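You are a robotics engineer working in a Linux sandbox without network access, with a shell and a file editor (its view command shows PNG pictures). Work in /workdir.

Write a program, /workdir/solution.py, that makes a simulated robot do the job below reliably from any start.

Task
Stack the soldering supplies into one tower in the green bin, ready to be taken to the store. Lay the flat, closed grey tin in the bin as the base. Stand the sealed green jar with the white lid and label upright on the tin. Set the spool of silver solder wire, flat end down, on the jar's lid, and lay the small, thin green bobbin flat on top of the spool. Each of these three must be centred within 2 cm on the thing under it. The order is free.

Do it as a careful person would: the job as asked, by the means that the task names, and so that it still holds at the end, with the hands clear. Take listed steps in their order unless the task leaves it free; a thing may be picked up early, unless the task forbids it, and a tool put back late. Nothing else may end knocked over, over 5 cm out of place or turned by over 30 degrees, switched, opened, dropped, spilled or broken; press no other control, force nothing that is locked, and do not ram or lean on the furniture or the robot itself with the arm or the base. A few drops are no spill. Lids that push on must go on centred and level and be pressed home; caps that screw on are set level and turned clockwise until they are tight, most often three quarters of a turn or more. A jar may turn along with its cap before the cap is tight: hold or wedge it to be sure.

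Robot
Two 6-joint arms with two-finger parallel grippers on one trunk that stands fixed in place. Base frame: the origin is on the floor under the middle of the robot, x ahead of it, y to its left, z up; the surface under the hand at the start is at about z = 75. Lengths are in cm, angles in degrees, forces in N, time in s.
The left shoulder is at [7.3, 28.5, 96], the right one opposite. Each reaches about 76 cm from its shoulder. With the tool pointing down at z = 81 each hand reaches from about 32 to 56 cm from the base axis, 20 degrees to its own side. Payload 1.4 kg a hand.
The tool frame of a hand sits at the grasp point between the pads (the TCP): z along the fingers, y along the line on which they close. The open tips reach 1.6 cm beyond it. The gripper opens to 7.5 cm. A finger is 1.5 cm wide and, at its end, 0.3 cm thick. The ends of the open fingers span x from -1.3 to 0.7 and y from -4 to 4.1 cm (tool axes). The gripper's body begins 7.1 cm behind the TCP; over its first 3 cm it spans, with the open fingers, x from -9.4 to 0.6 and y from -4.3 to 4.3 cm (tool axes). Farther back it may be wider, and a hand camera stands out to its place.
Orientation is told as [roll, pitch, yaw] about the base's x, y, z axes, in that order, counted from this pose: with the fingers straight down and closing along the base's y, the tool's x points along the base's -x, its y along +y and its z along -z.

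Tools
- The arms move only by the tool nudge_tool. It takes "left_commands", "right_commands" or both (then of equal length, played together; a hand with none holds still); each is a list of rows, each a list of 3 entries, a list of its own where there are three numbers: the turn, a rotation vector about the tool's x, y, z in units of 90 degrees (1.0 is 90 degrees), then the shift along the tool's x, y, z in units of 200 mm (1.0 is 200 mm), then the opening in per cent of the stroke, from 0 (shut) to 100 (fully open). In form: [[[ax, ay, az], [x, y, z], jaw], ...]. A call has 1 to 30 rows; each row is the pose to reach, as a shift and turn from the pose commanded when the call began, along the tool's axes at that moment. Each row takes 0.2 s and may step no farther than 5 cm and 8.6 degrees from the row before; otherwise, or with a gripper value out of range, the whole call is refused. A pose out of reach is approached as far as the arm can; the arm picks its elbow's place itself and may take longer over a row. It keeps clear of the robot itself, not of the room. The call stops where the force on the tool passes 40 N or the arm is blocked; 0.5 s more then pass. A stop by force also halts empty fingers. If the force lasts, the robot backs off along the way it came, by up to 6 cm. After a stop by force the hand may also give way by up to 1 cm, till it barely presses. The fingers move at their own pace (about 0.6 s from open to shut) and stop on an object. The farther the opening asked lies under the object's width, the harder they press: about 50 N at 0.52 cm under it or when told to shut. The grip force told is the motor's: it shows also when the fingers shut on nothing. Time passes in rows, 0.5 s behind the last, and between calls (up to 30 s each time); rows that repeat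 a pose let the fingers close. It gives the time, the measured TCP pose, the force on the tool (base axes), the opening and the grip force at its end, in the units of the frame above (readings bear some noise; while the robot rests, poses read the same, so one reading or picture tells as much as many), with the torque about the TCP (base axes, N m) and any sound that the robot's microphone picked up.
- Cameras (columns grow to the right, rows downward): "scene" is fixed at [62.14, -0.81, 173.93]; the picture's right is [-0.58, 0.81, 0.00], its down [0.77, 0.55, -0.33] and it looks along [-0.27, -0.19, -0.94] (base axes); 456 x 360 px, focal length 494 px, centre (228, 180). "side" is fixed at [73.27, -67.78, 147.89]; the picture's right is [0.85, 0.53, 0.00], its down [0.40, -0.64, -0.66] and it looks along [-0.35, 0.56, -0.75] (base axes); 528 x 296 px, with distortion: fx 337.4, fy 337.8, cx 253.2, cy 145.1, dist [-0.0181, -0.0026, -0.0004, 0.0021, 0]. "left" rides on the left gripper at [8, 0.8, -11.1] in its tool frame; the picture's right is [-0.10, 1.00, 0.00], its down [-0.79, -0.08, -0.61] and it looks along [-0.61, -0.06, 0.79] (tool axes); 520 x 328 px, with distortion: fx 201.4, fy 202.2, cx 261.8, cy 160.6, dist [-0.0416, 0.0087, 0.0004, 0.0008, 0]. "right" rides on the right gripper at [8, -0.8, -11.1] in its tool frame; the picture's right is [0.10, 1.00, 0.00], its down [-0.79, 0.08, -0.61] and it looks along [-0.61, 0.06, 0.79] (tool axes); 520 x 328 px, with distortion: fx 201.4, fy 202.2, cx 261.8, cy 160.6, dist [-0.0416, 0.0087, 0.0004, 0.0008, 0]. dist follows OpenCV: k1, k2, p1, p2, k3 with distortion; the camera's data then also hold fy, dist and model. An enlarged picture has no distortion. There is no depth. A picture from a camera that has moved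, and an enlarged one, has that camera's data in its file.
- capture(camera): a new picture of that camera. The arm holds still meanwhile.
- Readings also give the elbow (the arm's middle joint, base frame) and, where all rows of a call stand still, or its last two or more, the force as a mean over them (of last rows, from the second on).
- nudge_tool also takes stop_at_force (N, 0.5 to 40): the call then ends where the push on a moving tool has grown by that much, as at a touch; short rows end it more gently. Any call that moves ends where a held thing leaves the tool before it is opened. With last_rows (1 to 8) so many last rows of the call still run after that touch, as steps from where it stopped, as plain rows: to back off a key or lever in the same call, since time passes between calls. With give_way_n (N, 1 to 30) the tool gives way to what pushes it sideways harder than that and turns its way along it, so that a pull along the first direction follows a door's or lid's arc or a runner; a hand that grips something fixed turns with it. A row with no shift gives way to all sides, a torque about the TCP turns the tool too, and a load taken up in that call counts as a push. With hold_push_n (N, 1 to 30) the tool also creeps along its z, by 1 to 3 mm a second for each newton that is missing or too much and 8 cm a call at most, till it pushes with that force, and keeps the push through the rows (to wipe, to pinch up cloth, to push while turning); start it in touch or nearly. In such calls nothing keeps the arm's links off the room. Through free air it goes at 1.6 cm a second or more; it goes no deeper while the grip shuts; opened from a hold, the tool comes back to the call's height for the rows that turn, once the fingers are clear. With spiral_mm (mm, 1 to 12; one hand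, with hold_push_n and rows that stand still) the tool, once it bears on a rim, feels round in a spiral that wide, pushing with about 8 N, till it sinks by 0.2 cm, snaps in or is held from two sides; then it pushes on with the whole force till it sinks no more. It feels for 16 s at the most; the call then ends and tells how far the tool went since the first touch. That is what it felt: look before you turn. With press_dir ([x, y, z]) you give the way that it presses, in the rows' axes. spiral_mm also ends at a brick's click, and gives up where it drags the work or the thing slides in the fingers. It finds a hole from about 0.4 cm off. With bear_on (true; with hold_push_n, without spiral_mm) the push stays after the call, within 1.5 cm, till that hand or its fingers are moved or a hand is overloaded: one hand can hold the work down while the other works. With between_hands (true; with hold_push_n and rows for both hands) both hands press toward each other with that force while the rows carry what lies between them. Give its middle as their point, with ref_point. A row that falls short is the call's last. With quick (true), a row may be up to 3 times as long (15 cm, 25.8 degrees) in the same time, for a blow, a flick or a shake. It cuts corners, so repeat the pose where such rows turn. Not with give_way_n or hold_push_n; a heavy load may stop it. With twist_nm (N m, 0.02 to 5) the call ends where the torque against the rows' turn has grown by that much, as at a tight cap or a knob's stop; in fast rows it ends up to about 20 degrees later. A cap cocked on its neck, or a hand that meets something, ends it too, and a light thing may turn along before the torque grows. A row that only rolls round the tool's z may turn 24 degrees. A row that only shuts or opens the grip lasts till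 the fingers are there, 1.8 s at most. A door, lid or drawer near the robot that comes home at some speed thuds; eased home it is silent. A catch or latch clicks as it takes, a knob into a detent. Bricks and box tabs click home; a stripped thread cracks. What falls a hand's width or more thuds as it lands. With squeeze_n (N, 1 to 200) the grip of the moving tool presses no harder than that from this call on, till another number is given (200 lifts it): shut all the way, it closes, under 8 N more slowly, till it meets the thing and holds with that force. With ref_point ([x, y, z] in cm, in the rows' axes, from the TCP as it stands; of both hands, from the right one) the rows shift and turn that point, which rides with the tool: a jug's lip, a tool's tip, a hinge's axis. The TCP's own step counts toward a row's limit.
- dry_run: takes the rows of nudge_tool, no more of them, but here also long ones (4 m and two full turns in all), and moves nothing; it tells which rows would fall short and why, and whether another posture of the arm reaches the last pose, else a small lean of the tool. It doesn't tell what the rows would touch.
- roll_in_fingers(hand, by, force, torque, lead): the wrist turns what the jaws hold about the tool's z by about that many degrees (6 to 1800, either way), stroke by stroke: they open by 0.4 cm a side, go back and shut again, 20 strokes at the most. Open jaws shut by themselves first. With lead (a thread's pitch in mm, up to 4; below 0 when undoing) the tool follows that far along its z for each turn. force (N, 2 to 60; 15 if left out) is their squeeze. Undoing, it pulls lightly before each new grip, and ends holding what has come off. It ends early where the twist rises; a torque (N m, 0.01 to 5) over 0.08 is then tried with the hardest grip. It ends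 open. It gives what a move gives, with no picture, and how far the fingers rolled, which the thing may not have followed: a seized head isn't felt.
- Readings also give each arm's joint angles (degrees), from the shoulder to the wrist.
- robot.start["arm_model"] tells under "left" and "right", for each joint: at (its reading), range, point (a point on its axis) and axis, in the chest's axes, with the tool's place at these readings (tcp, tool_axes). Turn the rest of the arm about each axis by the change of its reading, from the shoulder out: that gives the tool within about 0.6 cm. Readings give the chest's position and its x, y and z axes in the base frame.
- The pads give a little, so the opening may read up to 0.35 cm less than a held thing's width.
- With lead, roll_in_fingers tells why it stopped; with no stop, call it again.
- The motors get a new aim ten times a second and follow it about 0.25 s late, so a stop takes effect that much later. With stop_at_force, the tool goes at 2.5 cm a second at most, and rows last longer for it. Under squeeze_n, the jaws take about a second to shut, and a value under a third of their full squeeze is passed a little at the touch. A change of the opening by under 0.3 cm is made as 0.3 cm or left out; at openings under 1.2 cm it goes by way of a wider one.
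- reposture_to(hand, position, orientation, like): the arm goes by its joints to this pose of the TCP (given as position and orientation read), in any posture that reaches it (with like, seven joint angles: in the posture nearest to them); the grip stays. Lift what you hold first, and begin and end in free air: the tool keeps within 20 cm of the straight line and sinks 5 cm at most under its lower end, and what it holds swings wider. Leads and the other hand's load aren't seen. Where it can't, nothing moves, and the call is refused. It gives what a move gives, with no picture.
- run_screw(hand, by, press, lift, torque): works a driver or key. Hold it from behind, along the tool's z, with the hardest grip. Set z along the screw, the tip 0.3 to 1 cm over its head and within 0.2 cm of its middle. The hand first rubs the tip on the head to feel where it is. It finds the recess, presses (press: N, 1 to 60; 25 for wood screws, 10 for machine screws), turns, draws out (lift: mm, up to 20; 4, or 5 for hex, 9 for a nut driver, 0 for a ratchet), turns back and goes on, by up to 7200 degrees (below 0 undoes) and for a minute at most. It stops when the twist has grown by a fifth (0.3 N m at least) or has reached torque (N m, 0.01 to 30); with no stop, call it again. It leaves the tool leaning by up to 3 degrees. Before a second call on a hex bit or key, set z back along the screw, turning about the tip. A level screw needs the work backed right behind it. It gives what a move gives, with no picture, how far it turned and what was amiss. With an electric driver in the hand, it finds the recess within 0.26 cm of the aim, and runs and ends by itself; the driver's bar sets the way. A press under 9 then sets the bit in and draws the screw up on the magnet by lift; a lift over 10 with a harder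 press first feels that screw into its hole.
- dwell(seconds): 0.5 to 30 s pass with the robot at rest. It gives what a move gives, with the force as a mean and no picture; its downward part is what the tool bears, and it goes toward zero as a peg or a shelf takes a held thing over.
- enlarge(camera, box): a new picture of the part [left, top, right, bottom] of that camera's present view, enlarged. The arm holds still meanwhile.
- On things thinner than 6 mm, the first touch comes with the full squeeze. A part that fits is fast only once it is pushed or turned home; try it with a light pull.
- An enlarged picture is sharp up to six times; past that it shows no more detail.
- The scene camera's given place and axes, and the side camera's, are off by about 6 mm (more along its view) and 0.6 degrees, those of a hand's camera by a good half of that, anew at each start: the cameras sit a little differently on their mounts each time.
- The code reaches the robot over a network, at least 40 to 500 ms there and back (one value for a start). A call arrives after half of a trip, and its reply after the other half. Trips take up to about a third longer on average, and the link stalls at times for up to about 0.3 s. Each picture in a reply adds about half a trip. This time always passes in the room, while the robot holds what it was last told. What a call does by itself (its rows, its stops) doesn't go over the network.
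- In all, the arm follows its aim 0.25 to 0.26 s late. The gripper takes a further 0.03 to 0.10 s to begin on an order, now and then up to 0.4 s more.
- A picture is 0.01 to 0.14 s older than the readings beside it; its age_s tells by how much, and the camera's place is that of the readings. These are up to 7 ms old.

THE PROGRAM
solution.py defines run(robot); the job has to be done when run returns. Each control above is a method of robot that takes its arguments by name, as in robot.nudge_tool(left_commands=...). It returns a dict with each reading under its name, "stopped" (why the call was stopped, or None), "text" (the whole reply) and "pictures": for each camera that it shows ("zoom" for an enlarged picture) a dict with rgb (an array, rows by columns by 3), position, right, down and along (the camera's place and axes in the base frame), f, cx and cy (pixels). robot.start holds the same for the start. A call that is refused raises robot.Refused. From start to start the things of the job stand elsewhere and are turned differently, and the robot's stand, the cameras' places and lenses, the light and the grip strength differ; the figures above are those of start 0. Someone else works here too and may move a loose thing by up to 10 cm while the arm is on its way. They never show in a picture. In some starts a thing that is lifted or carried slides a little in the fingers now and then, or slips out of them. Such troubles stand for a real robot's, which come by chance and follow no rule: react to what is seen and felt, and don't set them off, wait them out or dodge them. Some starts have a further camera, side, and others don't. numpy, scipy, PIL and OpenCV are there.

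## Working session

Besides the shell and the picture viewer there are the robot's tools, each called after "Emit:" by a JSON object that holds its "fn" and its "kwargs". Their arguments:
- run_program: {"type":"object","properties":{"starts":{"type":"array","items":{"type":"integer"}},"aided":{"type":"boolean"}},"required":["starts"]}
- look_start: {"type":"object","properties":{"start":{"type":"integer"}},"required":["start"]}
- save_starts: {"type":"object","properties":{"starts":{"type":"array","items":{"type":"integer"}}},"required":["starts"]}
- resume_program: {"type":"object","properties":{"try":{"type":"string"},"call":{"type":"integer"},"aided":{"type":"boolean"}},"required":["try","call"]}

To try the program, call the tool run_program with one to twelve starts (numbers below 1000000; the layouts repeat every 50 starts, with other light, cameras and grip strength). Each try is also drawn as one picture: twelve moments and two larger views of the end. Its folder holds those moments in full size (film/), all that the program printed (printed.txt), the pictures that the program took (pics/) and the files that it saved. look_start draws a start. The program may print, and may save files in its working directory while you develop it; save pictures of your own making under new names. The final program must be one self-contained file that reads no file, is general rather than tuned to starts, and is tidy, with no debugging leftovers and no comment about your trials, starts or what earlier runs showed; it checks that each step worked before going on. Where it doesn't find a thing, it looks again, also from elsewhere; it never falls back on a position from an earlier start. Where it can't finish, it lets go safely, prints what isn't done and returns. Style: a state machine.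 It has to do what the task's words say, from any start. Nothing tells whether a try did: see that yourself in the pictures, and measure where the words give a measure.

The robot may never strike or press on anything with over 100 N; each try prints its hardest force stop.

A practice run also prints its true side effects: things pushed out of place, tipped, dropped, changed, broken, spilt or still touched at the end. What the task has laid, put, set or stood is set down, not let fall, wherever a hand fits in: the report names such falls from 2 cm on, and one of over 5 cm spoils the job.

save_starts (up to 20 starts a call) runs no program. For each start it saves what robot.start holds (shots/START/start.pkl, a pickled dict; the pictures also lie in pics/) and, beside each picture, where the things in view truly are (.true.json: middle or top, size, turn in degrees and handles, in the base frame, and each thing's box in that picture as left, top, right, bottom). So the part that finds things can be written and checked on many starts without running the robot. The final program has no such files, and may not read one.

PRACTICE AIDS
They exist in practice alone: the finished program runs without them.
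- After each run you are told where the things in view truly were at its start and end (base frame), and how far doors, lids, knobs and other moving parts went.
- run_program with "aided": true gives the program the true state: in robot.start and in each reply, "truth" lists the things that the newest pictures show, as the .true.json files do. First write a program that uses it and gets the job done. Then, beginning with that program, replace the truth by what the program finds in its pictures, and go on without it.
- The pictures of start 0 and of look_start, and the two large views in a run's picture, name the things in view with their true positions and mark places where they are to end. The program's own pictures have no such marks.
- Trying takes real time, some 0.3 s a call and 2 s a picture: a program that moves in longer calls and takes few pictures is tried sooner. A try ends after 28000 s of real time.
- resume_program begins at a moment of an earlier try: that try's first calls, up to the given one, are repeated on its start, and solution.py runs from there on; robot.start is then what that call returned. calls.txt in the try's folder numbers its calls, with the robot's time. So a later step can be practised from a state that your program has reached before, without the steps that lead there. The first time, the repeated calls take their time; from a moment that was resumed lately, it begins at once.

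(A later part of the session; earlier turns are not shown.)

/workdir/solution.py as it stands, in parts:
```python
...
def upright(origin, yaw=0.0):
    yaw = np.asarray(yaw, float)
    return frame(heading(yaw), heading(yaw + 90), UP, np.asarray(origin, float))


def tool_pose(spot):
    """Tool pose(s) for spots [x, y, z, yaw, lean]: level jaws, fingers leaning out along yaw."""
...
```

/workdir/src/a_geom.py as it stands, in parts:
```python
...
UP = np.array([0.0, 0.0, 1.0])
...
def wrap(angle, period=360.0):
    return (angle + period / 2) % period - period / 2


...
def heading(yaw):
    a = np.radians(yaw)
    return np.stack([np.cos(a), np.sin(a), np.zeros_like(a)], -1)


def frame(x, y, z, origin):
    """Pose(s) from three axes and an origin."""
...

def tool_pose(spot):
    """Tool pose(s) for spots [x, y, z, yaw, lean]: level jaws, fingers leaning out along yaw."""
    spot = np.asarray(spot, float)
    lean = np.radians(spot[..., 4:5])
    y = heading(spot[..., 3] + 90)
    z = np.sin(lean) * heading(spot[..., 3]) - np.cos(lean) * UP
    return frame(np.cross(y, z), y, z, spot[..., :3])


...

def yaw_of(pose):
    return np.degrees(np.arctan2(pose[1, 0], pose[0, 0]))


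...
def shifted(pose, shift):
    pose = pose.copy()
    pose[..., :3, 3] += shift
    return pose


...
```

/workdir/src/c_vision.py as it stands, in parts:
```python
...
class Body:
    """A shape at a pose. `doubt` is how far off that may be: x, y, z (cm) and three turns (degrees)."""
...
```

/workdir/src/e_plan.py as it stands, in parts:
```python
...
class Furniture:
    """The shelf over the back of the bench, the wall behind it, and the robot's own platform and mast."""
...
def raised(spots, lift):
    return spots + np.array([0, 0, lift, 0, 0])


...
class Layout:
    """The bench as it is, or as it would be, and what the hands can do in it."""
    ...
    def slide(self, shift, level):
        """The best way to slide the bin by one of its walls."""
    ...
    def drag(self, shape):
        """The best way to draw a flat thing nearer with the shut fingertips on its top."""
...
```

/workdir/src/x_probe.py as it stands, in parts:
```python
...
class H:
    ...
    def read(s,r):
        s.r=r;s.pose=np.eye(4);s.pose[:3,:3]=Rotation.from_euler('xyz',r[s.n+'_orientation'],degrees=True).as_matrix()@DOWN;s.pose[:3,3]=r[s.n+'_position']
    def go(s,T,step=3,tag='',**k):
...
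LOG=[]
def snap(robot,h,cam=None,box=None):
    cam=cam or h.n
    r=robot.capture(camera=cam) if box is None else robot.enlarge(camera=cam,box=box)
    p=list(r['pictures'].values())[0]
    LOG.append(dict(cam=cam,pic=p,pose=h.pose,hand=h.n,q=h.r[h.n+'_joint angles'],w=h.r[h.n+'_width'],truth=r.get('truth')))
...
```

```bash
cd /workdir && cat > src/x_exp3.py <<'EOF'
class FH:
    def __init__(s,n): s.name=n;s.side=1 if n=='left' else -1;s.base=np.array([6,30.*s.side,96]);s.load=None;s.opening=7.5
    def bearing(s,p): d=p-s.base;return np.degrees(np.arctan2(d[...,1],d[...,0]))
def tr(robot):
    r=robot.capture(camera='side')
    print([(t['name'][:9],t.get('centre',t.get('top')),t['yaw']) for t in r['truth'] if any(k in t['name'] for k in ('tin','bin'))])
def run(robot):
    T={t['name']:t for t in robot.start['truth']}
    th={s:Body(s,upright([*T[n]['centre'][:2],75],T[n]['yaw'])) for s,n in {TIN:'desiccant tin',JAR:'cold paste jar',SPOOL:'solder spool',BOBBIN:'solder wick bobbin'}.items() if n in T}
    t=T.get('green pass bin') or T['green pass bin 901'];print(t)
    th[BIN]=Body(BIN,upright([*t.get('centre',t.get('top'))[:2],75],t['yaw']+90))
    R=H(robot,'right');L=H(robot,'left');HH={'left':L,'right':R}
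    L.go(tool_pose([30,42,96,10,10]));R.go(tool_pose([30,-42,96,-10,10]))
    lay=Layout([FH('left'),FH('right')],Furniture(30),th)
    m=lay.slide(np.array([-3.2,0,0]),0);print(m.hand.name,m.take,m.cost);h=HH[m.hand.name]
    up=raised(m.take,5);h.jaw=45
    h.go(tool_pose(up+[-14,0,3,0,0]));snap(robot,h);h.go(tool_pose(up));snap(robot,h);h.go(tool_pose(m.take),step=1);snap(robot,h)
    h.jaw=0;h.go(h.cmd,squeeze_n=25);snap(robot,h)
    for k in range(1,5): h.go(tool_pose(m.take+(m.leave-m.take)*k/4),step=.5,tag='pull')
    snap(robot,h);tr(robot)
    h.jaw=45;h.go(h.cmd);h.go(tool_pose(raised(m.leave,6)));h.go(tool_pose(up+[-14,0,3,0,0]));tr(robot)
    h.go(tool_pose([30,42*m.hand.side,96,10,10]))
    m=lay.drag(TIN);print(m.hand.name,m.take,m.leave,m.cost);h=HH[m.hand.name]
    up=raised(m.take,3)
    h.go(tool_pose(up+[-8,0,8,0,0]));snap(robot,h);h.go(tool_pose(up));snap(robot,h);h.jaw=0;h.go(h.cmd);snap(robot,h)
    for z in np.arange(0.6,-2.5,-.5): h.go(tool_pose(raised(m.take,z)),step=.5,tag='down')
    snap(robot,h)
    for k in range(1,5): h.go(tool_pose(raised(m.take+(m.leave-m.take)*k/4,z)),step=.5,tag='drag');tr(robot)
    snap(robot,h)
    h.go(tool_pose(raised(m.leave,6)));tr(robot)
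    pickle.dump(LOG,open('log.pkl','wb'))
EOF
cat src/[a-e]_*.py src/x_probe.py src/x_exp3.py > solution.py
```

```text
(no output)
```

Emit:
{"fn": "run_program", "kwargs": {"starts": [37], "aided": true}}

```text
start 37: the program ran to its end; ended at 61 s after 46 calls; force stops 0; side effects: none; picture: runs/006_start37/film.png
truly, at the start (base frame, cm): desiccant tin middle [66.9, -7.7, 75.7], turned 76.0 degrees; green pass bin 901 top [78.1, 10.0, 75.4], turned -86.0 degrees; cold paste jar middle [60.1, 8.0, 78.0], turned -30.0 degrees; solder spool middle [54.7, 25.5, 77.0], turned 105.0 degrees; solder wick bobbin middle [51.4, -4.3, 75.4], turned 25.0 degrees; lid middle [60.1, 8.0, 80.6], turned -30.0 degrees; pin headers box middle [55.0, -65.0, 78.0], turned -60.0 degrees
truly, at the end (base frame, cm): desiccant tin middle [72.9, -13.2, 75.7], turned 75.0 degrees; green pass bin 901 top [75.7, 10.4, 75.4], turned -87.0 degrees; cold paste jar middle [60.1, 8.0, 78.0], turned -30.0 degrees; solder spool middle [54.7, 25.5, 77.0], turned 105.0 degrees; solder wick bobbin middle [51.4, -4.3, 75.4], turned 25.0 degrees; lid middle [60.1, 8.0, 80.6], turned -30.0 degrees; green pass bin middle [75.7, 10.4, 78.0], turned -87.0 degrees; crystals box middle [86.0, -25.0, 108.5], turned -90.0 degrees
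[ 64.58 -11.55  81.06  20.11  38.  ] err [0.08 0.12 0.56] [ 0.17 -0.68  0.13] F [-0.2, 0.4, 1.0] w 0.0 43.5 None
down t 41.1 cmd [ 64.58 -11.55  78.66  20.11  38.  ] err [0.21 0.21 1.02] [ 0.16 -0.9   0.06] F [0.2, 0.2, 2.4] w 0.0 43.6 None
down t 42.3 cmd [ 64.58 -11.55  78.16  20.11  38.  ] err [0.16 0.24 0.97] [ 0.17 -0.68  0.13] F [-2.6, -1.2, 1.5] w 0.0 43.4 None
down t 43.5 cmd [ 64.58 -11.55  77.66  20.11  38.  ] err [0.16 0.19 0.81] [ 0.2  -0.78  0.13] F [-3.4, -0.6, 1.5] w 0.0 43.3 None
down t 44.8 cmd [ 64.58 -11.55  77.16  20.11  38.  ] err [0.14 0.24 0.93] [ 0.2  -0.78  0.13] F [-0.1, 0.1, 1.9] w 0.0 43.0 None
down t 46.0 cmd [ 64.58 -11.55  76.66  20.11  38.  ] err [0.13 0.2  0.79] [ 0.17 -0.68  0.13] F [4.3, 0.8, 0.5] w 0.0 43.6 None
down t 47.3 cmd [ 64.58 -11.55  76.16  20.11  38.  ] err [0.2  0.25 1.  ] [ 0.13 -0.8   0.06] F [-1.2, -0.9, 1.3] w 0.0 43.0 None
down t 48.5 cmd [ 64.58 -11.55  75.66  20.11  38.  ] err [0.19 0.19 0.95] [ 0.17 -0.68  0.13] F [2.0, 0.8, 1.5] w 0.0 43.1 None
drag t 50.8 cmd [ 62.46 -12.32  75.66  20.11  38.  ] err [0.92 0.46 0.49] [ 0.68 -2.31  0.06] F [7.4, 4.0, -0.8] w 0.0 43.1 None
[('desiccant', [72.9, -13.2, 75.7], 75.0), ('green pas', [75.7, 10.4, 75.4], -87.0), ('solder wi', [51.4, -4.3, 75.4], 25.0), ('green pas', [75.7, 10.4, 78.0], -87.0)]
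drag t 53.1 cmd [ 60.35 -13.1   75.66  20.11  38.  ] err [0.89 0.53 0.46] [ 0.61 -2.12  0.06] F [6.4, 3.1, -1.3] w 0.0 42.7 None
[('desiccant', [72.9, -13.2, 75.7], 75.0), ('green pas', [75.7, 10.4, 75.4], -87.0), ('solder wi', [51.4, -4.3, 75.4], 25.0), ('green pas', [75.7, 10.4, 78.0], -87.0)]
drag t 55.5 cmd [ 58.24 -13.87  75.66  20.11  38.  ] err [0.81 0.55 0.43] [ 0.58 -2.02  0.06] F [6.9, 2.6, -0.5] w 0.0 43.2 None
[('desiccant', [72.9, -13.2, 75.7], 75.0), ('green pas', [75.7, 10.4, 75.4], -87.0), ('solder wi', [51.4, -4.3, 75.4], 25.0), ('green pas', [75.7, 10.4, 78.0], -87.0)]
drag t 57.8 cmd [ 56.12 -14.64  75.66  20.11  38.  ] err [0.83 0.52 0.41] [ 0.65 -2.    0.03] F [4.9, 2.5, -1.5] w 0.0 43.1 None
[('desiccant', [72.9, -13.2, 75.7], 75.0), ('green pas', [75.7, 10.4, 75.4], -87.0), ('solder wi', [51.4, -4.3, 75.4], 25.0), ('green pas', [75.7, 10.4, 78.0], -87.0)]
 t 60.2 cmd [ 56.12 -14.64  84.06  20.11  38.  ] err [-0.42  0.08 -0.85] [-0.2   0.78  0.05] F [1.9, 1.5, -3.0] w 0.0 43.6 None
[('desiccant', [72.9, -13.2, 75.7], 75.0), ('green pas', [75.7, 10.4, 75.4], -87.0), ('solder wi', [51.4, -4.3, 75.4], 25.0), ('green pas', [75.7, 10.4, 78.0], -87.0)]
```

```bash
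cd /workdir && cut -c1-210 runs/006_start37/printed.txt | head -24
```

```text
{'name': 'green pass bin 901', 'top': [78.1, 10.0, 75.4], 'size': [13.6, 18.6], 'yaw': -86.0}
 t 2.3 cmd [30. 42. 96. 10. 10.] err [0.03 0.06 0.18] [0.12 0.43 0.03] F [3.2, 0.5, 0.9] w 7.5 0.0 None
 t 3.8 cmd [ 30. -42.  96. -10.  10.] err [ 0.01 -0.16 -0.04] [0.09 0.49 0.  ] F [4.7, -3.7, 2.1] w 7.5 0.0 None
left [71.09 17.03 80.33  4.   56.  ] 8.56172009557929
 t 7.2 cmd [57.09 17.03 88.33  4.   56.  ] err [-0.37  0.17  0.18] [-0.18  0.19  0.05] F [-7.4, 4.2, 1.3] w 3.33 0.1 None
 t 9.5 cmd [71.09 17.03 85.33  4.   56.  ] err [-0.05 -0.2   0.8 ] [-0.32 -0.93  0.22] F [-12.2, 2.4, 0.7] w 3.33 0.0 None
 t 12.1 cmd [71.09 17.03 80.33  4.   56.  ] err [ 0.13 -0.18  0.97] [-0.29 -0.62  0.2 ] F [-3.4, 1.2, 2.5] w 3.33 0.1 None
 t 15.0 cmd [71.09 17.03 80.33  4.   56.  ] err [ 0.28 -0.21  1.01] [-0.58 -1.05 -0.  ] F [-3.9, -0.1, 2.1] w 0.77 32.5 None
pull t 16.7 cmd [70.29 17.03 80.33  4.   56.  ] err [ 0.86 -0.19  1.06] [-1.14 -2.41  0.2 ] F [10.7, -2.6, 0.3] w 0.77 32.3 None
pull t 18.0 cmd [69.49 17.03 80.33  4.   56.  ] err [ 0.97 -0.21  0.98] [-1.32 -2.23  0.25] F [8.5, -1.2, -0.3] w 0.77 32.5 None
pull t 19.2 cmd [68.69 17.03 80.33  4.   56.  ] err [ 0.98 -0.12  0.97] [-1.46 -2.45  0.19] F [7.2, -2.4, 0.6] w 0.77 32.8 None
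pull t 20.5 cmd [67.89 17.03 80.33  4.   56.  ] err [0.98 0.03 0.97] [-1.4  -2.44  0.38] F [8.8, -2.3, -0.4] w 0.77 32.5 None
[('desiccant', [66.9, -7.7, 75.7], 76.0), ('green pas', [75.7, 10.4, 75.4], -87.0), ('solder wi', [51.4, -4.3, 75.4], 25.0), ('green pas', [75.7, 10.4, 78.0], -87.0)]
 t 24.0 cmd [67.89 17.03 80.33  4.   56.  ] err [1.04 0.22 0.94] [-1.5  -2.46  0.51] F [1.2, -0.5, -0.6] w 3.37 0.0 None
 t 25.4 cmd [67.89 17.03 86.33  4.   56.  ] err [-0.37  0.39 -1.15] [-1.23 -1.62  0.41] F [3.8, -0.5, -2.4] w 3.37 0.1 None
 t 27.1 cmd [57.09 17.03 88.33  4.   56.  ] err [-0.32  0.32 -1.04] [-1.18 -1.61  0.29] F [7.0, -1.5, -1.1] w 3.37 0.0 None
[('desiccant', [66.9, -7.7, 75.7], 76.0), ('green pas', [75.7, 10.4, 75.4], -87.0), ('solder wi', [51.4, -4.3, 75.4], 25.0), ('green pas', [75.7, 10.4, 78.0], -87.0)]
 t 30.9 cmd [30. 42. 96. 10. 10.] err [-0.72 -0.17 -2.6 ] [-1.16 -2.35  0.69] F [0.5, -1.2, -0.4] w 3.37 0.0 None
right [ 64.58 -11.55  78.06  20.11  38.  ] [ 56.12 -14.64  78.06  20.11  38.  ] -4.931989784046285
 t 34.7 cmd [ 56.58 -11.55  89.06  20.11  38.  ] err [-0.31 -0.21  0.23] [ 0.27  0.42 -0.3 ] F [-8.9, -3.4, -0.3] w 7.5 0.0 None
 t 36.8 cmd [ 64.58 -11.55  81.06  20.11  38.  ] err [-0.12  0.12  0.48] [-0.01 -0.43  0.06] F [-8.8, -2.9, 1.2] w 7.5 0.0 None
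 t 38.7 cmd [ 64.58 -11.55  81.06  20.11  38.  ] err [0.08 0.12 0.56] [ 0.17 -0.68  0.13] F [-0.2, 0.4, 1.0] w 0.0 43.5 None
down t 41.1 cmd [ 64.58 -11.55  78.66  20.11  38.  ] err [0.21 0.21 1.02] [ 0.16 -0.9   0.06] F [0.2, 0.2, 2.4] w 0.0 43.6 None
down t 42.3 cmd [ 64.58 -11.55  78.16  20.11  38.  ] err [0.16 0.24 0.97] [ 0.17 -0.68  0.13] F [-2.6, -1.2, 1.5] w 0.0 43.4 None
```

View /workdir/runs/006_start37/film.png

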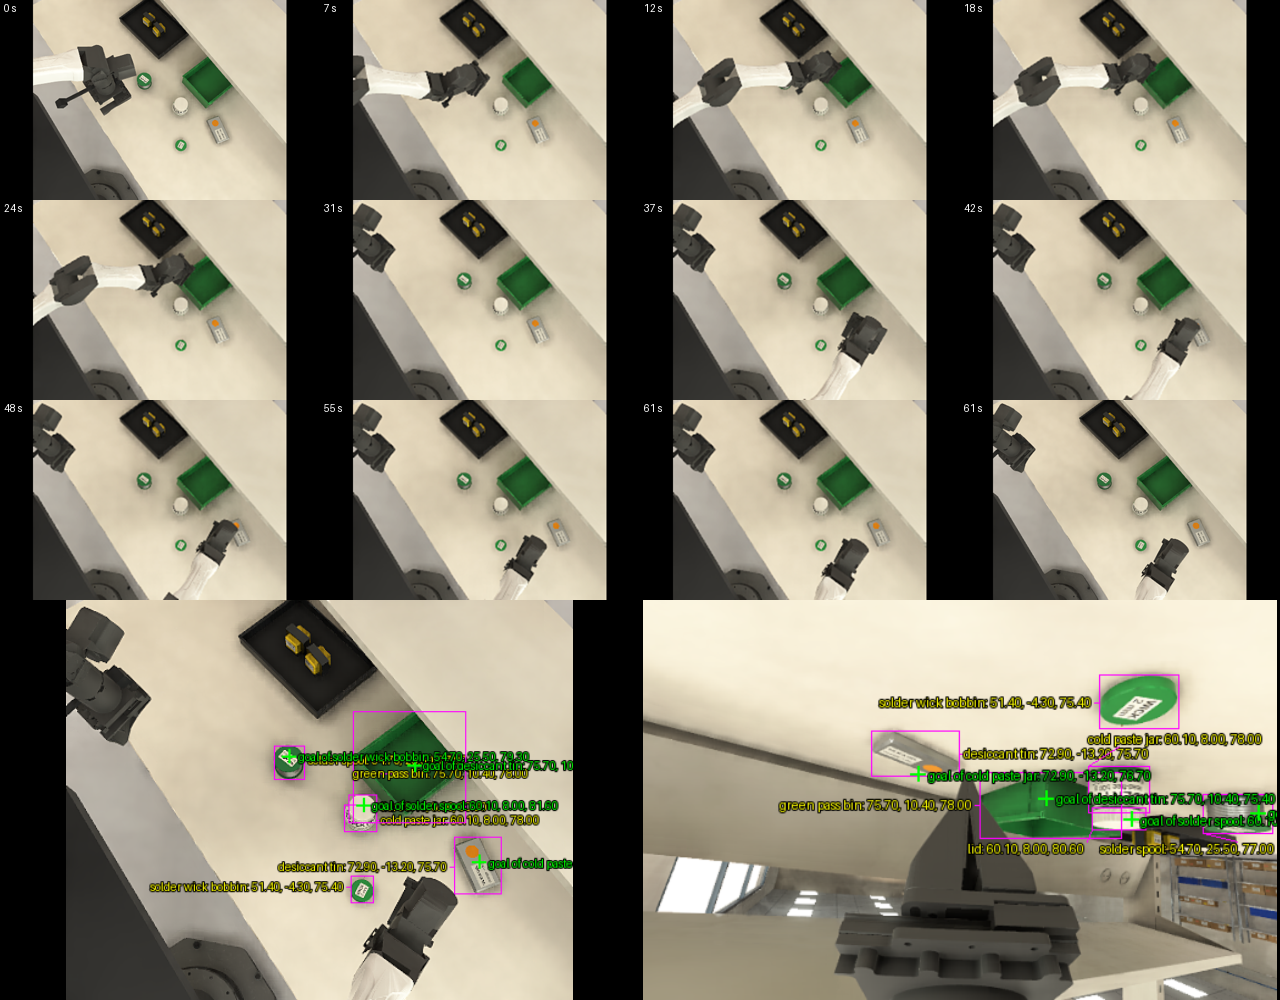

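```bash
cd /workdir && python3 - <<'EOF'
import re
s=open('src/a_geom.py').read()
a=s.index('def tool_pose');b=s.index('def yaw_of')
s=s[:a]+'''def spots_at(places, yaw, lean, bank=0.0):
    """Spots: tool poses told as [x, y, z, yaw, lean, bank].

    The fingers lean out along yaw and bank out to the left of it; with no bank the jaws are level.
    """
    return np.stack(np.broadcast_arrays(*np.moveaxis(np.asarray(places, float), -1, 0), wrap(yaw), lean, bank), -1)


def tool_pose(spot):
    spot = np.asarray(spot, float)
    lean, bank = np.radians(spot[..., 4:5]), np.radians(spot[..., 5:6])
    ahead = heading(spot[..., 3])
    y = np.cos(bank) * heading(spot[..., 3] + 90) + np.sin(bank) * UP
    z = np.sin(lean) * ahead - np.cos(lean) * np.cross(ahead, y)
    return frame(np.cross(y, z), y, z, spot[..., :3])


def spot_of(pose):
    y, z = pose[:3, 1], pose[:3, 2]
    yaw = np.degrees(np.arctan2(-y[0], y[1]))
    lean = np.degrees(np.arctan2(z @ heading(yaw), -z @ np.cross(heading(yaw), y)))
    return spots_at(pose[:3, 3], yaw, lean, np.degrees(np.arcsin(y[2])))


'''+s[b:]
open('src/a_geom.py','w').write(s)
EOF
cat > src/x_exp3.py <<'EOF'
def tr(robot):
    r=robot.capture(camera='side')
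    t=[t for t in r['truth'] if 'tin' in t['name']][0];print('   TIN',t['centre'],t['yaw'],t['tilt']);return np.array(t['centre']),t['yaw']
def run(robot):
    h=H(robot,'right');L=H(robot,'left')
    L.go(tool_pose([30,42,96,10,10,0]));h.go(tool_pose([30,-42,96,-10,10,0]))
    h.go(tool_pose([52,-18,88,15,38,0]));h.go(tool_pose([60,-14,82,15,38,0]))
    for turn,lean,bank,off,dz in ((-90,0,60,2.5,1.6),(0,40,0,2.5,2.2),(90,0,-45,0,3)):
        c,yaw=tr(robot);b=np.degrees(np.arctan2(c[1]+30,c[0]-6))
        p=c-off*np.sign(heading(yaw)@heading(b))*heading(yaw);p[2]=76.4
        s=spots_at(p,b+turn,lean,bank);s[:3]-=1.6*tool_pose(s)[:3,2];s[2]+=.3
        h.jaw=0
        h.go(tool_pose(s+[-6,0,7,0,0,0]));snap(robot,h);h.go(tool_pose(s+[0,0,3,0,0,0]));snap(robot,h)
        for z in np.linspace(0,-dz,5): h.go(tool_pose(s+[0,0,z,0,0,0]),step=.5,tag='down')
        snap(robot,h)
        for k in range(1,3): h.go(tool_pose(s+[*(-3*k*heading(b))[:2],z,0,0,0]),step=.5,tag='drag');tr(robot)
        h.go(shifted(h.cmd,[0,0,7]))
    tr(robot)
    pickle.dump(LOG,open('log.pkl','wb'))
EOF
cat src/[a-d]_*.py src/x_probe.py src/x_exp3.py > solution.py
```

```text
(no output)
```

Emit:
{"fn": "run_program", "kwargs": {"starts": [37], "aided": true}}

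```text
start 37: the program ran to its end; ended at 71 s after 53 calls; force stops 0; side effects: none; picture: runs/007_start37/film.png
truly, at the start (base frame, cm): desiccant tin middle [66.9, -7.7, 75.7], turned 76.0 degrees; green pass bin 901 top [78.1, 10.0, 75.4], turned -86.0 degrees; cold paste jar middle [60.1, 8.0, 78.0], turned -30.0 degrees; solder spool middle [54.7, 25.5, 77.0], turned 105.0 degrees; solder wick bobbin middle [51.4, -4.3, 75.4], turned 25.0 degrees; lid middle [60.1, 8.0, 80.6], turned -30.0 degrees; pin headers box middle [55.0, -65.0, 78.0], turned -60.0 degrees
truly, at the end (base frame, cm): desiccant tin middle [65.8, -8.3, 75.7], turned 71.0 degrees; green pass bin 901 top [78.1, 10.0, 75.4], turned -86.0 degrees; cold paste jar middle [60.1, 8.0, 78.0], turned -30.0 degrees; solder spool middle [54.7, 25.5, 77.0], turned 105.0 degrees; solder wick bobbin middle [51.4, -4.3, 75.4], turned 25.0 degrees; lid middle [60.1, 8.0, 80.6], turned -30.0 degrees; green pass bin middle [78.1, 10.0, 78.0], turned -86.0 degrees; crystals box middle [86.0, -25.0, 108.5], turned -90.0 degrees
11.1   77.38  19.92  40.     0.  ] err [0.2  0.22 0.91] [ 0.1  -0.71 -0.05] F [-0.1, -0.1, 2.3] w 0.0 43.2 None
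down t 39.7 cmd [ 63.78 -11.1   76.83  19.92  40.     0.  ] err [0.14 0.19 0.83] [-0.01 -0.43 -0.15] F [-7.0, -1.3, 1.4] w 0.0 43.7 None
down t 40.9 cmd [ 63.78 -11.1   76.28  19.92  40.     0.  ] err [0.35 0.29 1.17] [ 0.2  -0.99 -0.05] F [-7.3, -1.6, 4.0] w 0.0 42.9 None
down t 42.1 cmd [ 63.78 -11.1   75.73  19.92  40.     0.  ] err [0.6  0.36 1.71] [ 0.4  -1.77 -0.12] F [0.8, 0.6, 3.2] w 0.0 43.4 None
drag t 44.6 cmd [ 60.96 -12.12  75.73  19.92  40.     0.  ] err [1.62 0.71 1.68] [ 1.09 -3.86 -0.09] F [8.7, 2.9, -0.5] w 0.0 43.5 None
   TIN [65.9, -8.3, 75.7] 71.0 0
drag t 47.1 cmd [ 58.14 -13.14  75.73  19.92  40.     0.  ] err [0.88 0.44 0.35] [ 0.44 -1.65  0.05] F [8.9, 3.0, -1.6] w 0.0 43.0 None
   TIN [65.9, -8.3, 75.7] 71.0 0
 t 49.1 cmd [ 58.14 -13.14  82.73  19.92  40.     0.  ] err [-0.35  0.01 -1.  ] [-0.45  1.01  0.02] F [-0.7, 1.2, -1.9] w 0.0 42.8 None
   TIN [65.9, -8.3, 75.7] 71.0 0
 t 53.1 cmd [ 58.84  -8.69  84.83 109.91  -0.   -45.  ] err [-0.05 -0.12 -0.8 ] [-0.18  1.1  -0.41] F [6.5, 2.4, -1.6] w 0.0 43.3 None
 t 55.1 cmd [ 64.84  -8.69  80.83 109.91  -0.   -45.  ] err [-0.16  0.18  0.52] [ 0.04 -0.41 -0.11] F [-10.6, -4.4, 3.3] w 0.0 43.7 None
down t 57.8 cmd [ 64.84  -8.69  77.83 109.91  -0.   -45.  ] err [-0.19  0.17  0.57] [-0.09 -0.03 -0.11] F [-4.1, -2.2, 2.3] w 0.0 42.9 None
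down t 59.0 cmd [ 64.84  -8.69  77.08 109.91  -0.   -45.  ] err [-0.27  0.15  0.37] [-0.26  0.12 -0.11] F [-6.5, -2.6, 3.2] w 0.0 42.8 None
down t 60.3 cmd [ 64.84  -8.69  76.33 109.91  -0.   -45.  ] err [-0.24  0.09  0.38] [-0.26  0.12 -0.11] F [-5.3, -1.9, 1.3] w 0.0 43.0 None
down t 61.5 cmd [ 64.84  -8.69  75.58 109.91  -0.   -45.  ] err [0.09 0.25 1.03] [ 0.18 -0.79 -0.11] F [-4.9, -1.5, 2.6] w 0.0 42.8 None
down t 62.8 cmd [ 64.84  -8.69  74.83 109.91  -0.   -45.  ] err [0.53 0.47 1.72] [ 0.75 -2.07 -0.11] F [-3.6, -0.9, 2.9] w 0.0 43.3 None
drag t 65.5 cmd [ 62.02  -9.71  74.83 109.91  -0.   -45.  ] err [1.32 0.58 1.67] [ 1.33 -3.66  0.19] F [5.0, 2.7, -0.6] w 0.0 42.8 None
   TIN [65.9, -8.3, 75.7] 70.0 0
drag t 68.0 cmd [ 59.2  -10.73  74.83 109.91  -0.   -45.  ] err [0.64 0.01 0.37] [ 0.04 -1.58 -0.01] F [4.8, 2.6, -0.7] w 0.0 43.2 None
   TIN [65.8, -8.3, 75.7] 71.0 0
 t 70.0 cmd [ 59.2  -10.73  81.83 109.91  -0.   -45.  ] err [-0.17 -0.31 -0.74] [-0.67  0.39 -0.02] F [3.6, 1.9, -3.0] w 0.0 43.6 None
   TIN [65.8, -8.3, 75.7] 71.0 0
```

```bash
cd /workdir && cut -c1-170 runs/007_start37/printed.txt | sed -n 5,24p
```

```text
   TIN [66.9, -7.7, 75.7] 76.0 0
 t 12.5 cmd [ 58.99 -10.6   84.5  -69.89   0.    60.  ] err [ 0.05 -0.14 -0.34] [-0.33  0.31  0.09] F [3.3, -0.4, 0.3] w 0.0 43.4 None
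 t 14.4 cmd [ 64.99 -10.6   80.5  -69.89   0.    60.  ] err [-0.07  0.16  0.49] [ 0.02 -0.63 -0.21] F [-7.0, -1.5, 2.7] w 0.0 42.4 None
down t 17.1 cmd [ 64.99 -10.6   77.5  -69.89   0.    60.  ] err [-0.16  0.13  0.28] [-0.16  0.15 -0.21] F [-7.0, -1.4, 4.7] w 0.0 43.9 None
down t 18.1 cmd [ 64.99 -10.6   77.1  -69.89   0.    60.  ] err [-0.2   0.14  0.27] [-0.16  0.15 -0.21] F [-3.8, -0.2, 2.8] w 0.0 43.0 None
down t 19.1 cmd [ 64.99 -10.6   76.7  -69.89   0.    60.  ] err [-0.15  0.11  0.26] [-0.16  0.15 -0.21] F [-7.8, -0.7, 4.8] w 0.0 43.0 None
down t 20.2 cmd [ 64.99 -10.6   76.3  -69.89   0.    60.  ] err [0.04 0.17 0.65] [-0.02 -0.54 -0.21] F [-3.8, -0.4, 3.5] w 0.0 43.2 None
down t 21.2 cmd [ 64.99 -10.6   75.9  -69.89   0.    60.  ] err [0.2  0.22 0.99] [ 0.13 -1.23 -0.21] F [-4.4, -0.8, 2.7] w 0.0 43.4 None
drag t 23.8 cmd [ 62.18 -11.63  75.9  -69.89   0.    60.  ] err [0.87 0.39 0.99] [ 0.81 -2.79 -0.01] F [6.9, 1.5, -3.7] w 0.0 43.0 None
   TIN [66.0, -8.3, 75.7] 71.0 0
drag t 26.5 cmd [ 59.36 -12.67  75.9  -69.89   0.    60.  ] err [ 0.08  0.26 -0.35] [ 0.14 -0.38 -0.01] F [3.5, 1.3, -2.5] w 0.0 42.7 None
   TIN [65.6, -8.4, 75.7] 70.0 0
 t 28.5 cmd [ 59.36 -12.67  82.9  -69.89  -0.    60.  ] err [ 0.17  0.22 -0.41] [ 0.07 -0.19  0.09] F [6.2, 2.1, -4.5] w 0.0 43.3 None
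   TIN [65.6, -8.4, 75.7] 70.0 0
 t 32.5 cmd [ 57.78 -11.1   84.93  19.92  40.     0.  ] err [-0.02 -0.09  0.33] [ 0.39 -0.18 -0.16] F [-9.6, -4.2, 0.2] w 0.0 43.3 None
 t 34.5 cmd [ 63.78 -11.1   80.93  19.92  40.     0.  ] err [-0.18  0.03  0.51] [-0.01 -0.43 -0.15] F [-11.7, -2.7, 1.2] w 0.0 43.7 None
down t 37.2 cmd [ 63.78 -11.1   77.93  19.92  40.     0.  ] err [0.23 0.22 1.07] [ 0.1  -0.71 -0.15] F [-1.8, 0.4, 1.8] w 0.0 42.8 None
down t 38.4 cmd [ 63.78 -11.1   77.38  19.92  40.     0.  ] err [0.2  0.22 0.91] [ 0.1  -0.71 -0.05] F [-0.1, -0.1, 2.3] w 0.0 43.2 None
down t 39.7 cmd [ 63.78 -11.1   76.83  19.92  40.     0.  ] err [0.14 0.19 0.83] [-0.01 -0.43 -0.15] F [-7.0, -1.3, 1.4] w 0.0 43.7 None
down t 40.9 cmd [ 63.78 -11.1   76.28  19.92  40.     0.  ] err [0.35 0.29 1.17] [ 0.2  -0.99 -0.05] F [-7.3, -1.6, 4.0] w 0.0 42.9 None
```

```bash
cd /workdir && cat > src/x_exp3.py <<'EOF'
def tr(robot):
    r=robot.capture(camera='scene')
    t=[t for t in r['truth'] if 'tin' in t['name']]
    if not t: t=[t for t in robot.capture(camera='right')['truth'] if 'tin' in t['name']]
    t=t[0];print('   TIN',t['centre'],t['yaw'],t['tilt']);return np.array(t['centre']),t['yaw']
def run(robot):
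    h=H(robot,'right');L=H(robot,'left')
    L.go(tool_pose([30,42,96,10,10,0]));h.go(tool_pose([30,-42,96,-10,10,0]))
    h.go(tool_pose([52,-18,88,15,38,0]));h.go(tool_pose([60,-14,82,15,38,0]))
    for turn,lean,bank,off,dz,hook in ((-90,0,60,0,3.5,0),(0,40,0,0,4,0),(-90,0,60,3,1.5,4),(0,40,0,3,1.6,5)):
        c,yaw=tr(robot);b=np.degrees(np.arctan2(c[1]+30,c[0]-6))
        n=np.sign(heading(yaw+90)@heading(b))*heading(yaw+90)
        p=c-off*np.sign(heading(yaw)@heading(b))*heading(yaw)+(hook or 1.5)*n;p[2]=76.4
        s=spots_at(p,b+turn,lean,bank);s[:3]-=1.6*tool_pose(s)[:3,2];s[2]+=.3
        h.jaw=0;d=n if hook else heading(b)
        h.go(tool_pose(s+[0,0,3,0,0,0]))
        for z in np.linspace(0,-dz,2): h.go(tool_pose(s+[0,0,z,0,0,0]),step=.5,tag='down')
        snap(robot,h)
        for k in range(1,3): h.go(tool_pose(s+[*(-(2.5 if hook else 1.8)*k*d)[:2],z,0,0,0]),step=.5,tag='drag');tr(robot)
        h.go(shifted(h.cmd,[0,0,7]))
    tr(robot)
    pickle.dump(LOG,open('log.pkl','wb'))
EOF
cat src/[a-d]_*.py src/x_probe.py src/x_exp3.py > solution.py
```

```text
(no output)
```

Emit:
{"fn": "run_program", "kwargs": {"starts": [37], "aided": true}}

```text
start 37: the program ran to its end; ended at 69 s after 45 calls; force stops 0; side effects: none; picture: runs/008_start37/film.png
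truly, at the start (base frame, cm): desiccant tin middle [66.9, -7.7, 75.7], turned 76.0 degrees; green pass bin 901 top [78.1, 10.0, 75.4], turned -86.0 degrees; cold paste jar middle [60.1, 8.0, 78.0], turned -30.0 degrees; solder spool middle [54.7, 25.5, 77.0], turned 105.0 degrees; solder wick bobbin middle [51.4, -4.3, 75.4], turned 25.0 degrees; lid middle [60.1, 8.0, 80.6], turned -30.0 degrees; pin headers box middle [55.0, -65.0, 78.0], turned -60.0 degrees
truly, at the end (base frame, cm): desiccant tin middle [61.2, -4.9, 75.7], turned 42.0 degrees; green pass bin 901 top [78.1, 10.0, 75.4], turned -86.0 degrees; cold paste jar middle [60.1, 8.0, 78.0], turned -30.0 degrees; solder spool middle [54.7, 25.5, 77.0], turned 105.0 degrees; solder wick bobbin middle [51.4, -4.3, 75.4], turned 25.0 degrees; lid middle [60.1, 8.0, 80.6], turned -30.0 degrees; green pass bin middle [78.1, 10.0, 78.0], turned -86.0 degrees; crystals box middle [86.0, -25.0, 108.5], turned -90.0 degrees
 -0.63  0.06] F [-5.4, -3.7, 2.1] w 0.0 43.1 None
down t 32.2 cmd [66.01 -8.72 73.93 20.21 40.    0.  ] err [1.8  0.58 3.39] [ 1.77 -4.78  0.09] F [-6.7, -2.7, 4.1] w 0.0 43.2 None
drag t 34.3 cmd [64.32 -9.34 73.93 20.21 40.    0.  ] err [2.66 0.88 3.39] [ 2.36 -6.59  0.02] F [7.3, 2.3, 3.1] w 0.0 43.3 None
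   TIN [66.3, -7.8, 75.7] 80.0 0
drag t 36.5 cmd [62.63 -9.96 73.93 20.21 40.    0.  ] err [2.82 0.94 3.34] [ 2.33 -6.71  0.05] F [6.0, 1.8, 2.9] w 0.0 43.3 None
   TIN [66.3, -7.8, 75.7] 80.0 0
 t 38.4 cmd [62.63 -9.96 80.93 20.21 40.    0.  ] err [-0.49 -0.29 -1.34] [-0.34  1.15  0.16] F [3.2, 0.7, -3.3] w 0.0 43.3 None
   TIN [66.2, -7.8, 75.7] 80.0 0
 t 42.5 cmd [ 68.32 -11.93  80.5  -69.76  -0.    60.  ] err [0.15 0.31 1.05] [ 0.   -0.85  0.76] F [0.2, 0.5, 0.7] w 0.0 43.1 None
down t 44.8 cmd [ 68.32 -11.93  77.5  -69.76  -0.    60.  ] err [-0.2   0.25  0.26] [-0.16  0.15  0.76] F [-6.6, -1.2, 2.5] w 0.0 43.1 None
down t 46.4 cmd [ 68.32 -11.93  76.   -69.76  -0.    60.  ] err [0.06 0.31 0.94] [ 0.06 -0.73  0.66] F [-4.1, -0.4, 5.7] w 0.0 42.4 None
drag t 48.7 cmd [ 65.86 -11.49  76.   -69.76  -0.    60.  ] err [ 0.67 -0.18  0.83] [ 0.7  -2.19  0.16] F [6.1, 1.1, -2.3] w 0.0 43.0 None
   TIN [64.8, -7.7, 75.7] 72.0 0
drag t 51.2 cmd [ 63.39 -11.06  76.   -69.76  -0.    60.  ] err [ 0.62 -0.14  0.78] [ 0.63 -2.01 -0.04] F [5.0, 0.4, -2.2] w 0.0 43.1 None
   TIN [62.8, -6.9, 75.7] 61.0 0
 t 53.1 cmd [ 63.39 -11.06  83.   -69.76  -0.    60.  ] err [ 0.16  0.   -0.26] [ 0.16 -0.15  0.16] F [5.5, 0.1, -4.0] w 0.0 43.6 None
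   TIN [62.7, -6.9, 75.7] 61.0 0
 t 57.4 cmd [ 64.67 -12.34  80.93  22.17  40.     0.  ] err [ 0.15 -0.07  0.63] [ 0.61 -0.51 -0.24] F [-12.1, -4.2, 0.9] w 0.0 43.0 None
down t 59.7 cmd [ 64.67 -12.34  77.93  22.17  40.     0.  ] err [ 0.25 -0.02  1.05] [ 0.54 -0.54 -0.21] F [0.4, -0.6, 2.7] w 0.0 43.0 None
down t 61.4 cmd [ 64.67 -12.34  76.33  22.17  40.     0.  ] err [0.32 0.02 1.08] [ 0.47 -0.56 -0.27] F [4.5, 0.0, 1.1] w 0.0 43.3 None
drag t 64.1 cmd [ 62.48 -11.12  76.33  22.17  40.     0.  ] err [ 0.41 -0.28 -0.13] [-0.02 -0.55 -0.16] F [8.4, 1.5, -1.1] w 0.0 43.4 None
   TIN [62.2, -6.1, 75.7] 54.0 0
drag t 66.6 cmd [60.29 -9.91 76.33 22.17 40.    0.  ] err [ 0.43 -0.3  -0.18] [-0.06 -0.46 -0.26] F [5.4, 0.8, -2.1] w 0.0 43.4 None
   TIN [61.2, -5.0, 75.7] 42.0 0
 t 68.5 cmd [60.29 -9.91 83.33 22.17 40.    0.  ] err [-0.18 -0.33 -1.01] [-0.49  0.99 -0.13] F [-1.4, -1.0, -2.7] w 0.0 43.2 None
   TIN [61.2, -4.9, 75.7] 42.0 0
```

```bash
cd /workdir && cut -c1-150 runs/008_start37/printed.txt | sed -n 5,28p
```

```text
   TIN [66.9, -7.7, 75.7] 76.0 0
 t 12.5 cmd [ 67.05  -8.54  80.5  -69.89   0.    60.  ] err [ 0.34 -0.16  0.92] [-0.04 -0.76  0.29] F [-0.6, -0.9, 2.4] w 0.0 43.4 None
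down t 14.7 cmd [ 67.05  -8.54  77.5  -69.89   0.    60.  ] err [-0.14 -0.13  0.22] [-0.35  0.08  0.39] F [-6.2, -1.4, 3.2] w 0.0 42.9 None
down t 17.1 cmd [ 67.05  -8.54  74.   -69.89   0.    60.  ] err [1.03 0.19 2.78] [ 0.97 -3.8   0.2 ] F [-4.9, -1.7, 4.9] w 0.0 43.2 None
drag t 19.2 cmd [ 65.36  -9.16  74.   -69.89   0.    60.  ] err [1.59 0.4  2.76] [ 1.66 -5.14 -0.1 ] F [4.1, 1.9, -0.1] w 0.0 43.1 None
   TIN [66.8, -7.7, 75.7] 75.0 0
drag t 21.3 cmd [ 63.67  -9.78  74.   -69.89   0.    60.  ] err [1.69 0.47 2.71] [ 1.73 -5.33 -0.2 ] F [4.5, 1.9, -0.9] w 0.0 42.9 None
   TIN [65.9, -8.0, 75.7] 80.0 0
 t 23.3 cmd [ 63.67  -9.78  81.   -69.89  -0.    60.  ] err [ 0.15  0.1  -0.37] [ 0.32  0.01 -0.01] F [5.0, 1.2, -3.0] w 0.0 43.2 None
   TIN [65.5, -8.1, 75.7] 80.0 0
 t 27.4 cmd [66.01 -8.72 80.93 20.21 40.    0.  ] err [ 0.04 -0.16  0.51] [ 0.32 -0.42  0.02] F [-12.0, -4.8, -0.5] w 0.0 43.4 None
down t 29.6 cmd [66.01 -8.72 77.93 20.21 40.    0.  ] err [0.31 0.03 1.01] [ 0.31 -0.63  0.06] F [-5.4, -3.7, 2.1] w 0.0 43.1 None
down t 32.2 cmd [66.01 -8.72 73.93 20.21 40.    0.  ] err [1.8  0.58 3.39] [ 1.77 -4.78  0.09] F [-6.7, -2.7, 4.1] w 0.0 43.2 None
drag t 34.3 cmd [64.32 -9.34 73.93 20.21 40.    0.  ] err [2.66 0.88 3.39] [ 2.36 -6.59  0.02] F [7.3, 2.3, 3.1] w 0.0 43.3 None
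   TIN [66.3, -7.8, 75.7] 80.0 0
drag t 36.5 cmd [62.63 -9.96 73.93 20.21 40.    0.  ] err [2.82 0.94 3.34] [ 2.33 -6.71  0.05] F [6.0, 1.8, 2.9] w 0.0 43.3 None
   TIN [66.3, -7.8, 75.7] 80.0 0
 t 38.4 cmd [62.63 -9.96 80.93 20.21 40.    0.  ] err [-0.49 -0.29 -1.34] [-0.34  1.15  0.16] F [3.2, 0.7, -3.3] w 0.0 43.3 None
   TIN [66.2, -7.8, 75.7] 80.0 0
 t 42.5 cmd [ 68.32 -11.93  80.5  -69.76  -0.    60.  ] err [0.15 0.31 1.05] [ 0.   -0.85  0.76] F [0.2, 0.5, 0.7] w 0.0 43.1 None
down t 44.8 cmd [ 68.32 -11.93  77.5  -69.76  -0.    60.  ] err [-0.2   0.25  0.26] [-0.16  0.15  0.76] F [-6.6, -1.2, 2.5] w 0.0 43.1 None
down t 46.4 cmd [ 68.32 -11.93  76.   -69.76  -0.    60.  ] err [0.06 0.31 0.94] [ 0.06 -0.73  0.66] F [-4.1, -0.4, 5.7] w 0.0 42.4 None
drag t 48.7 cmd [ 65.86 -11.49  76.   -69.76  -0.    60.  ] err [ 0.67 -0.18  0.83] [ 0.7  -2.19  0.16] F [6.1, 1.1, -2.3] w 0.0 43.0 None
   TIN [64.8, -7.7, 75.7] 72.0 0
```

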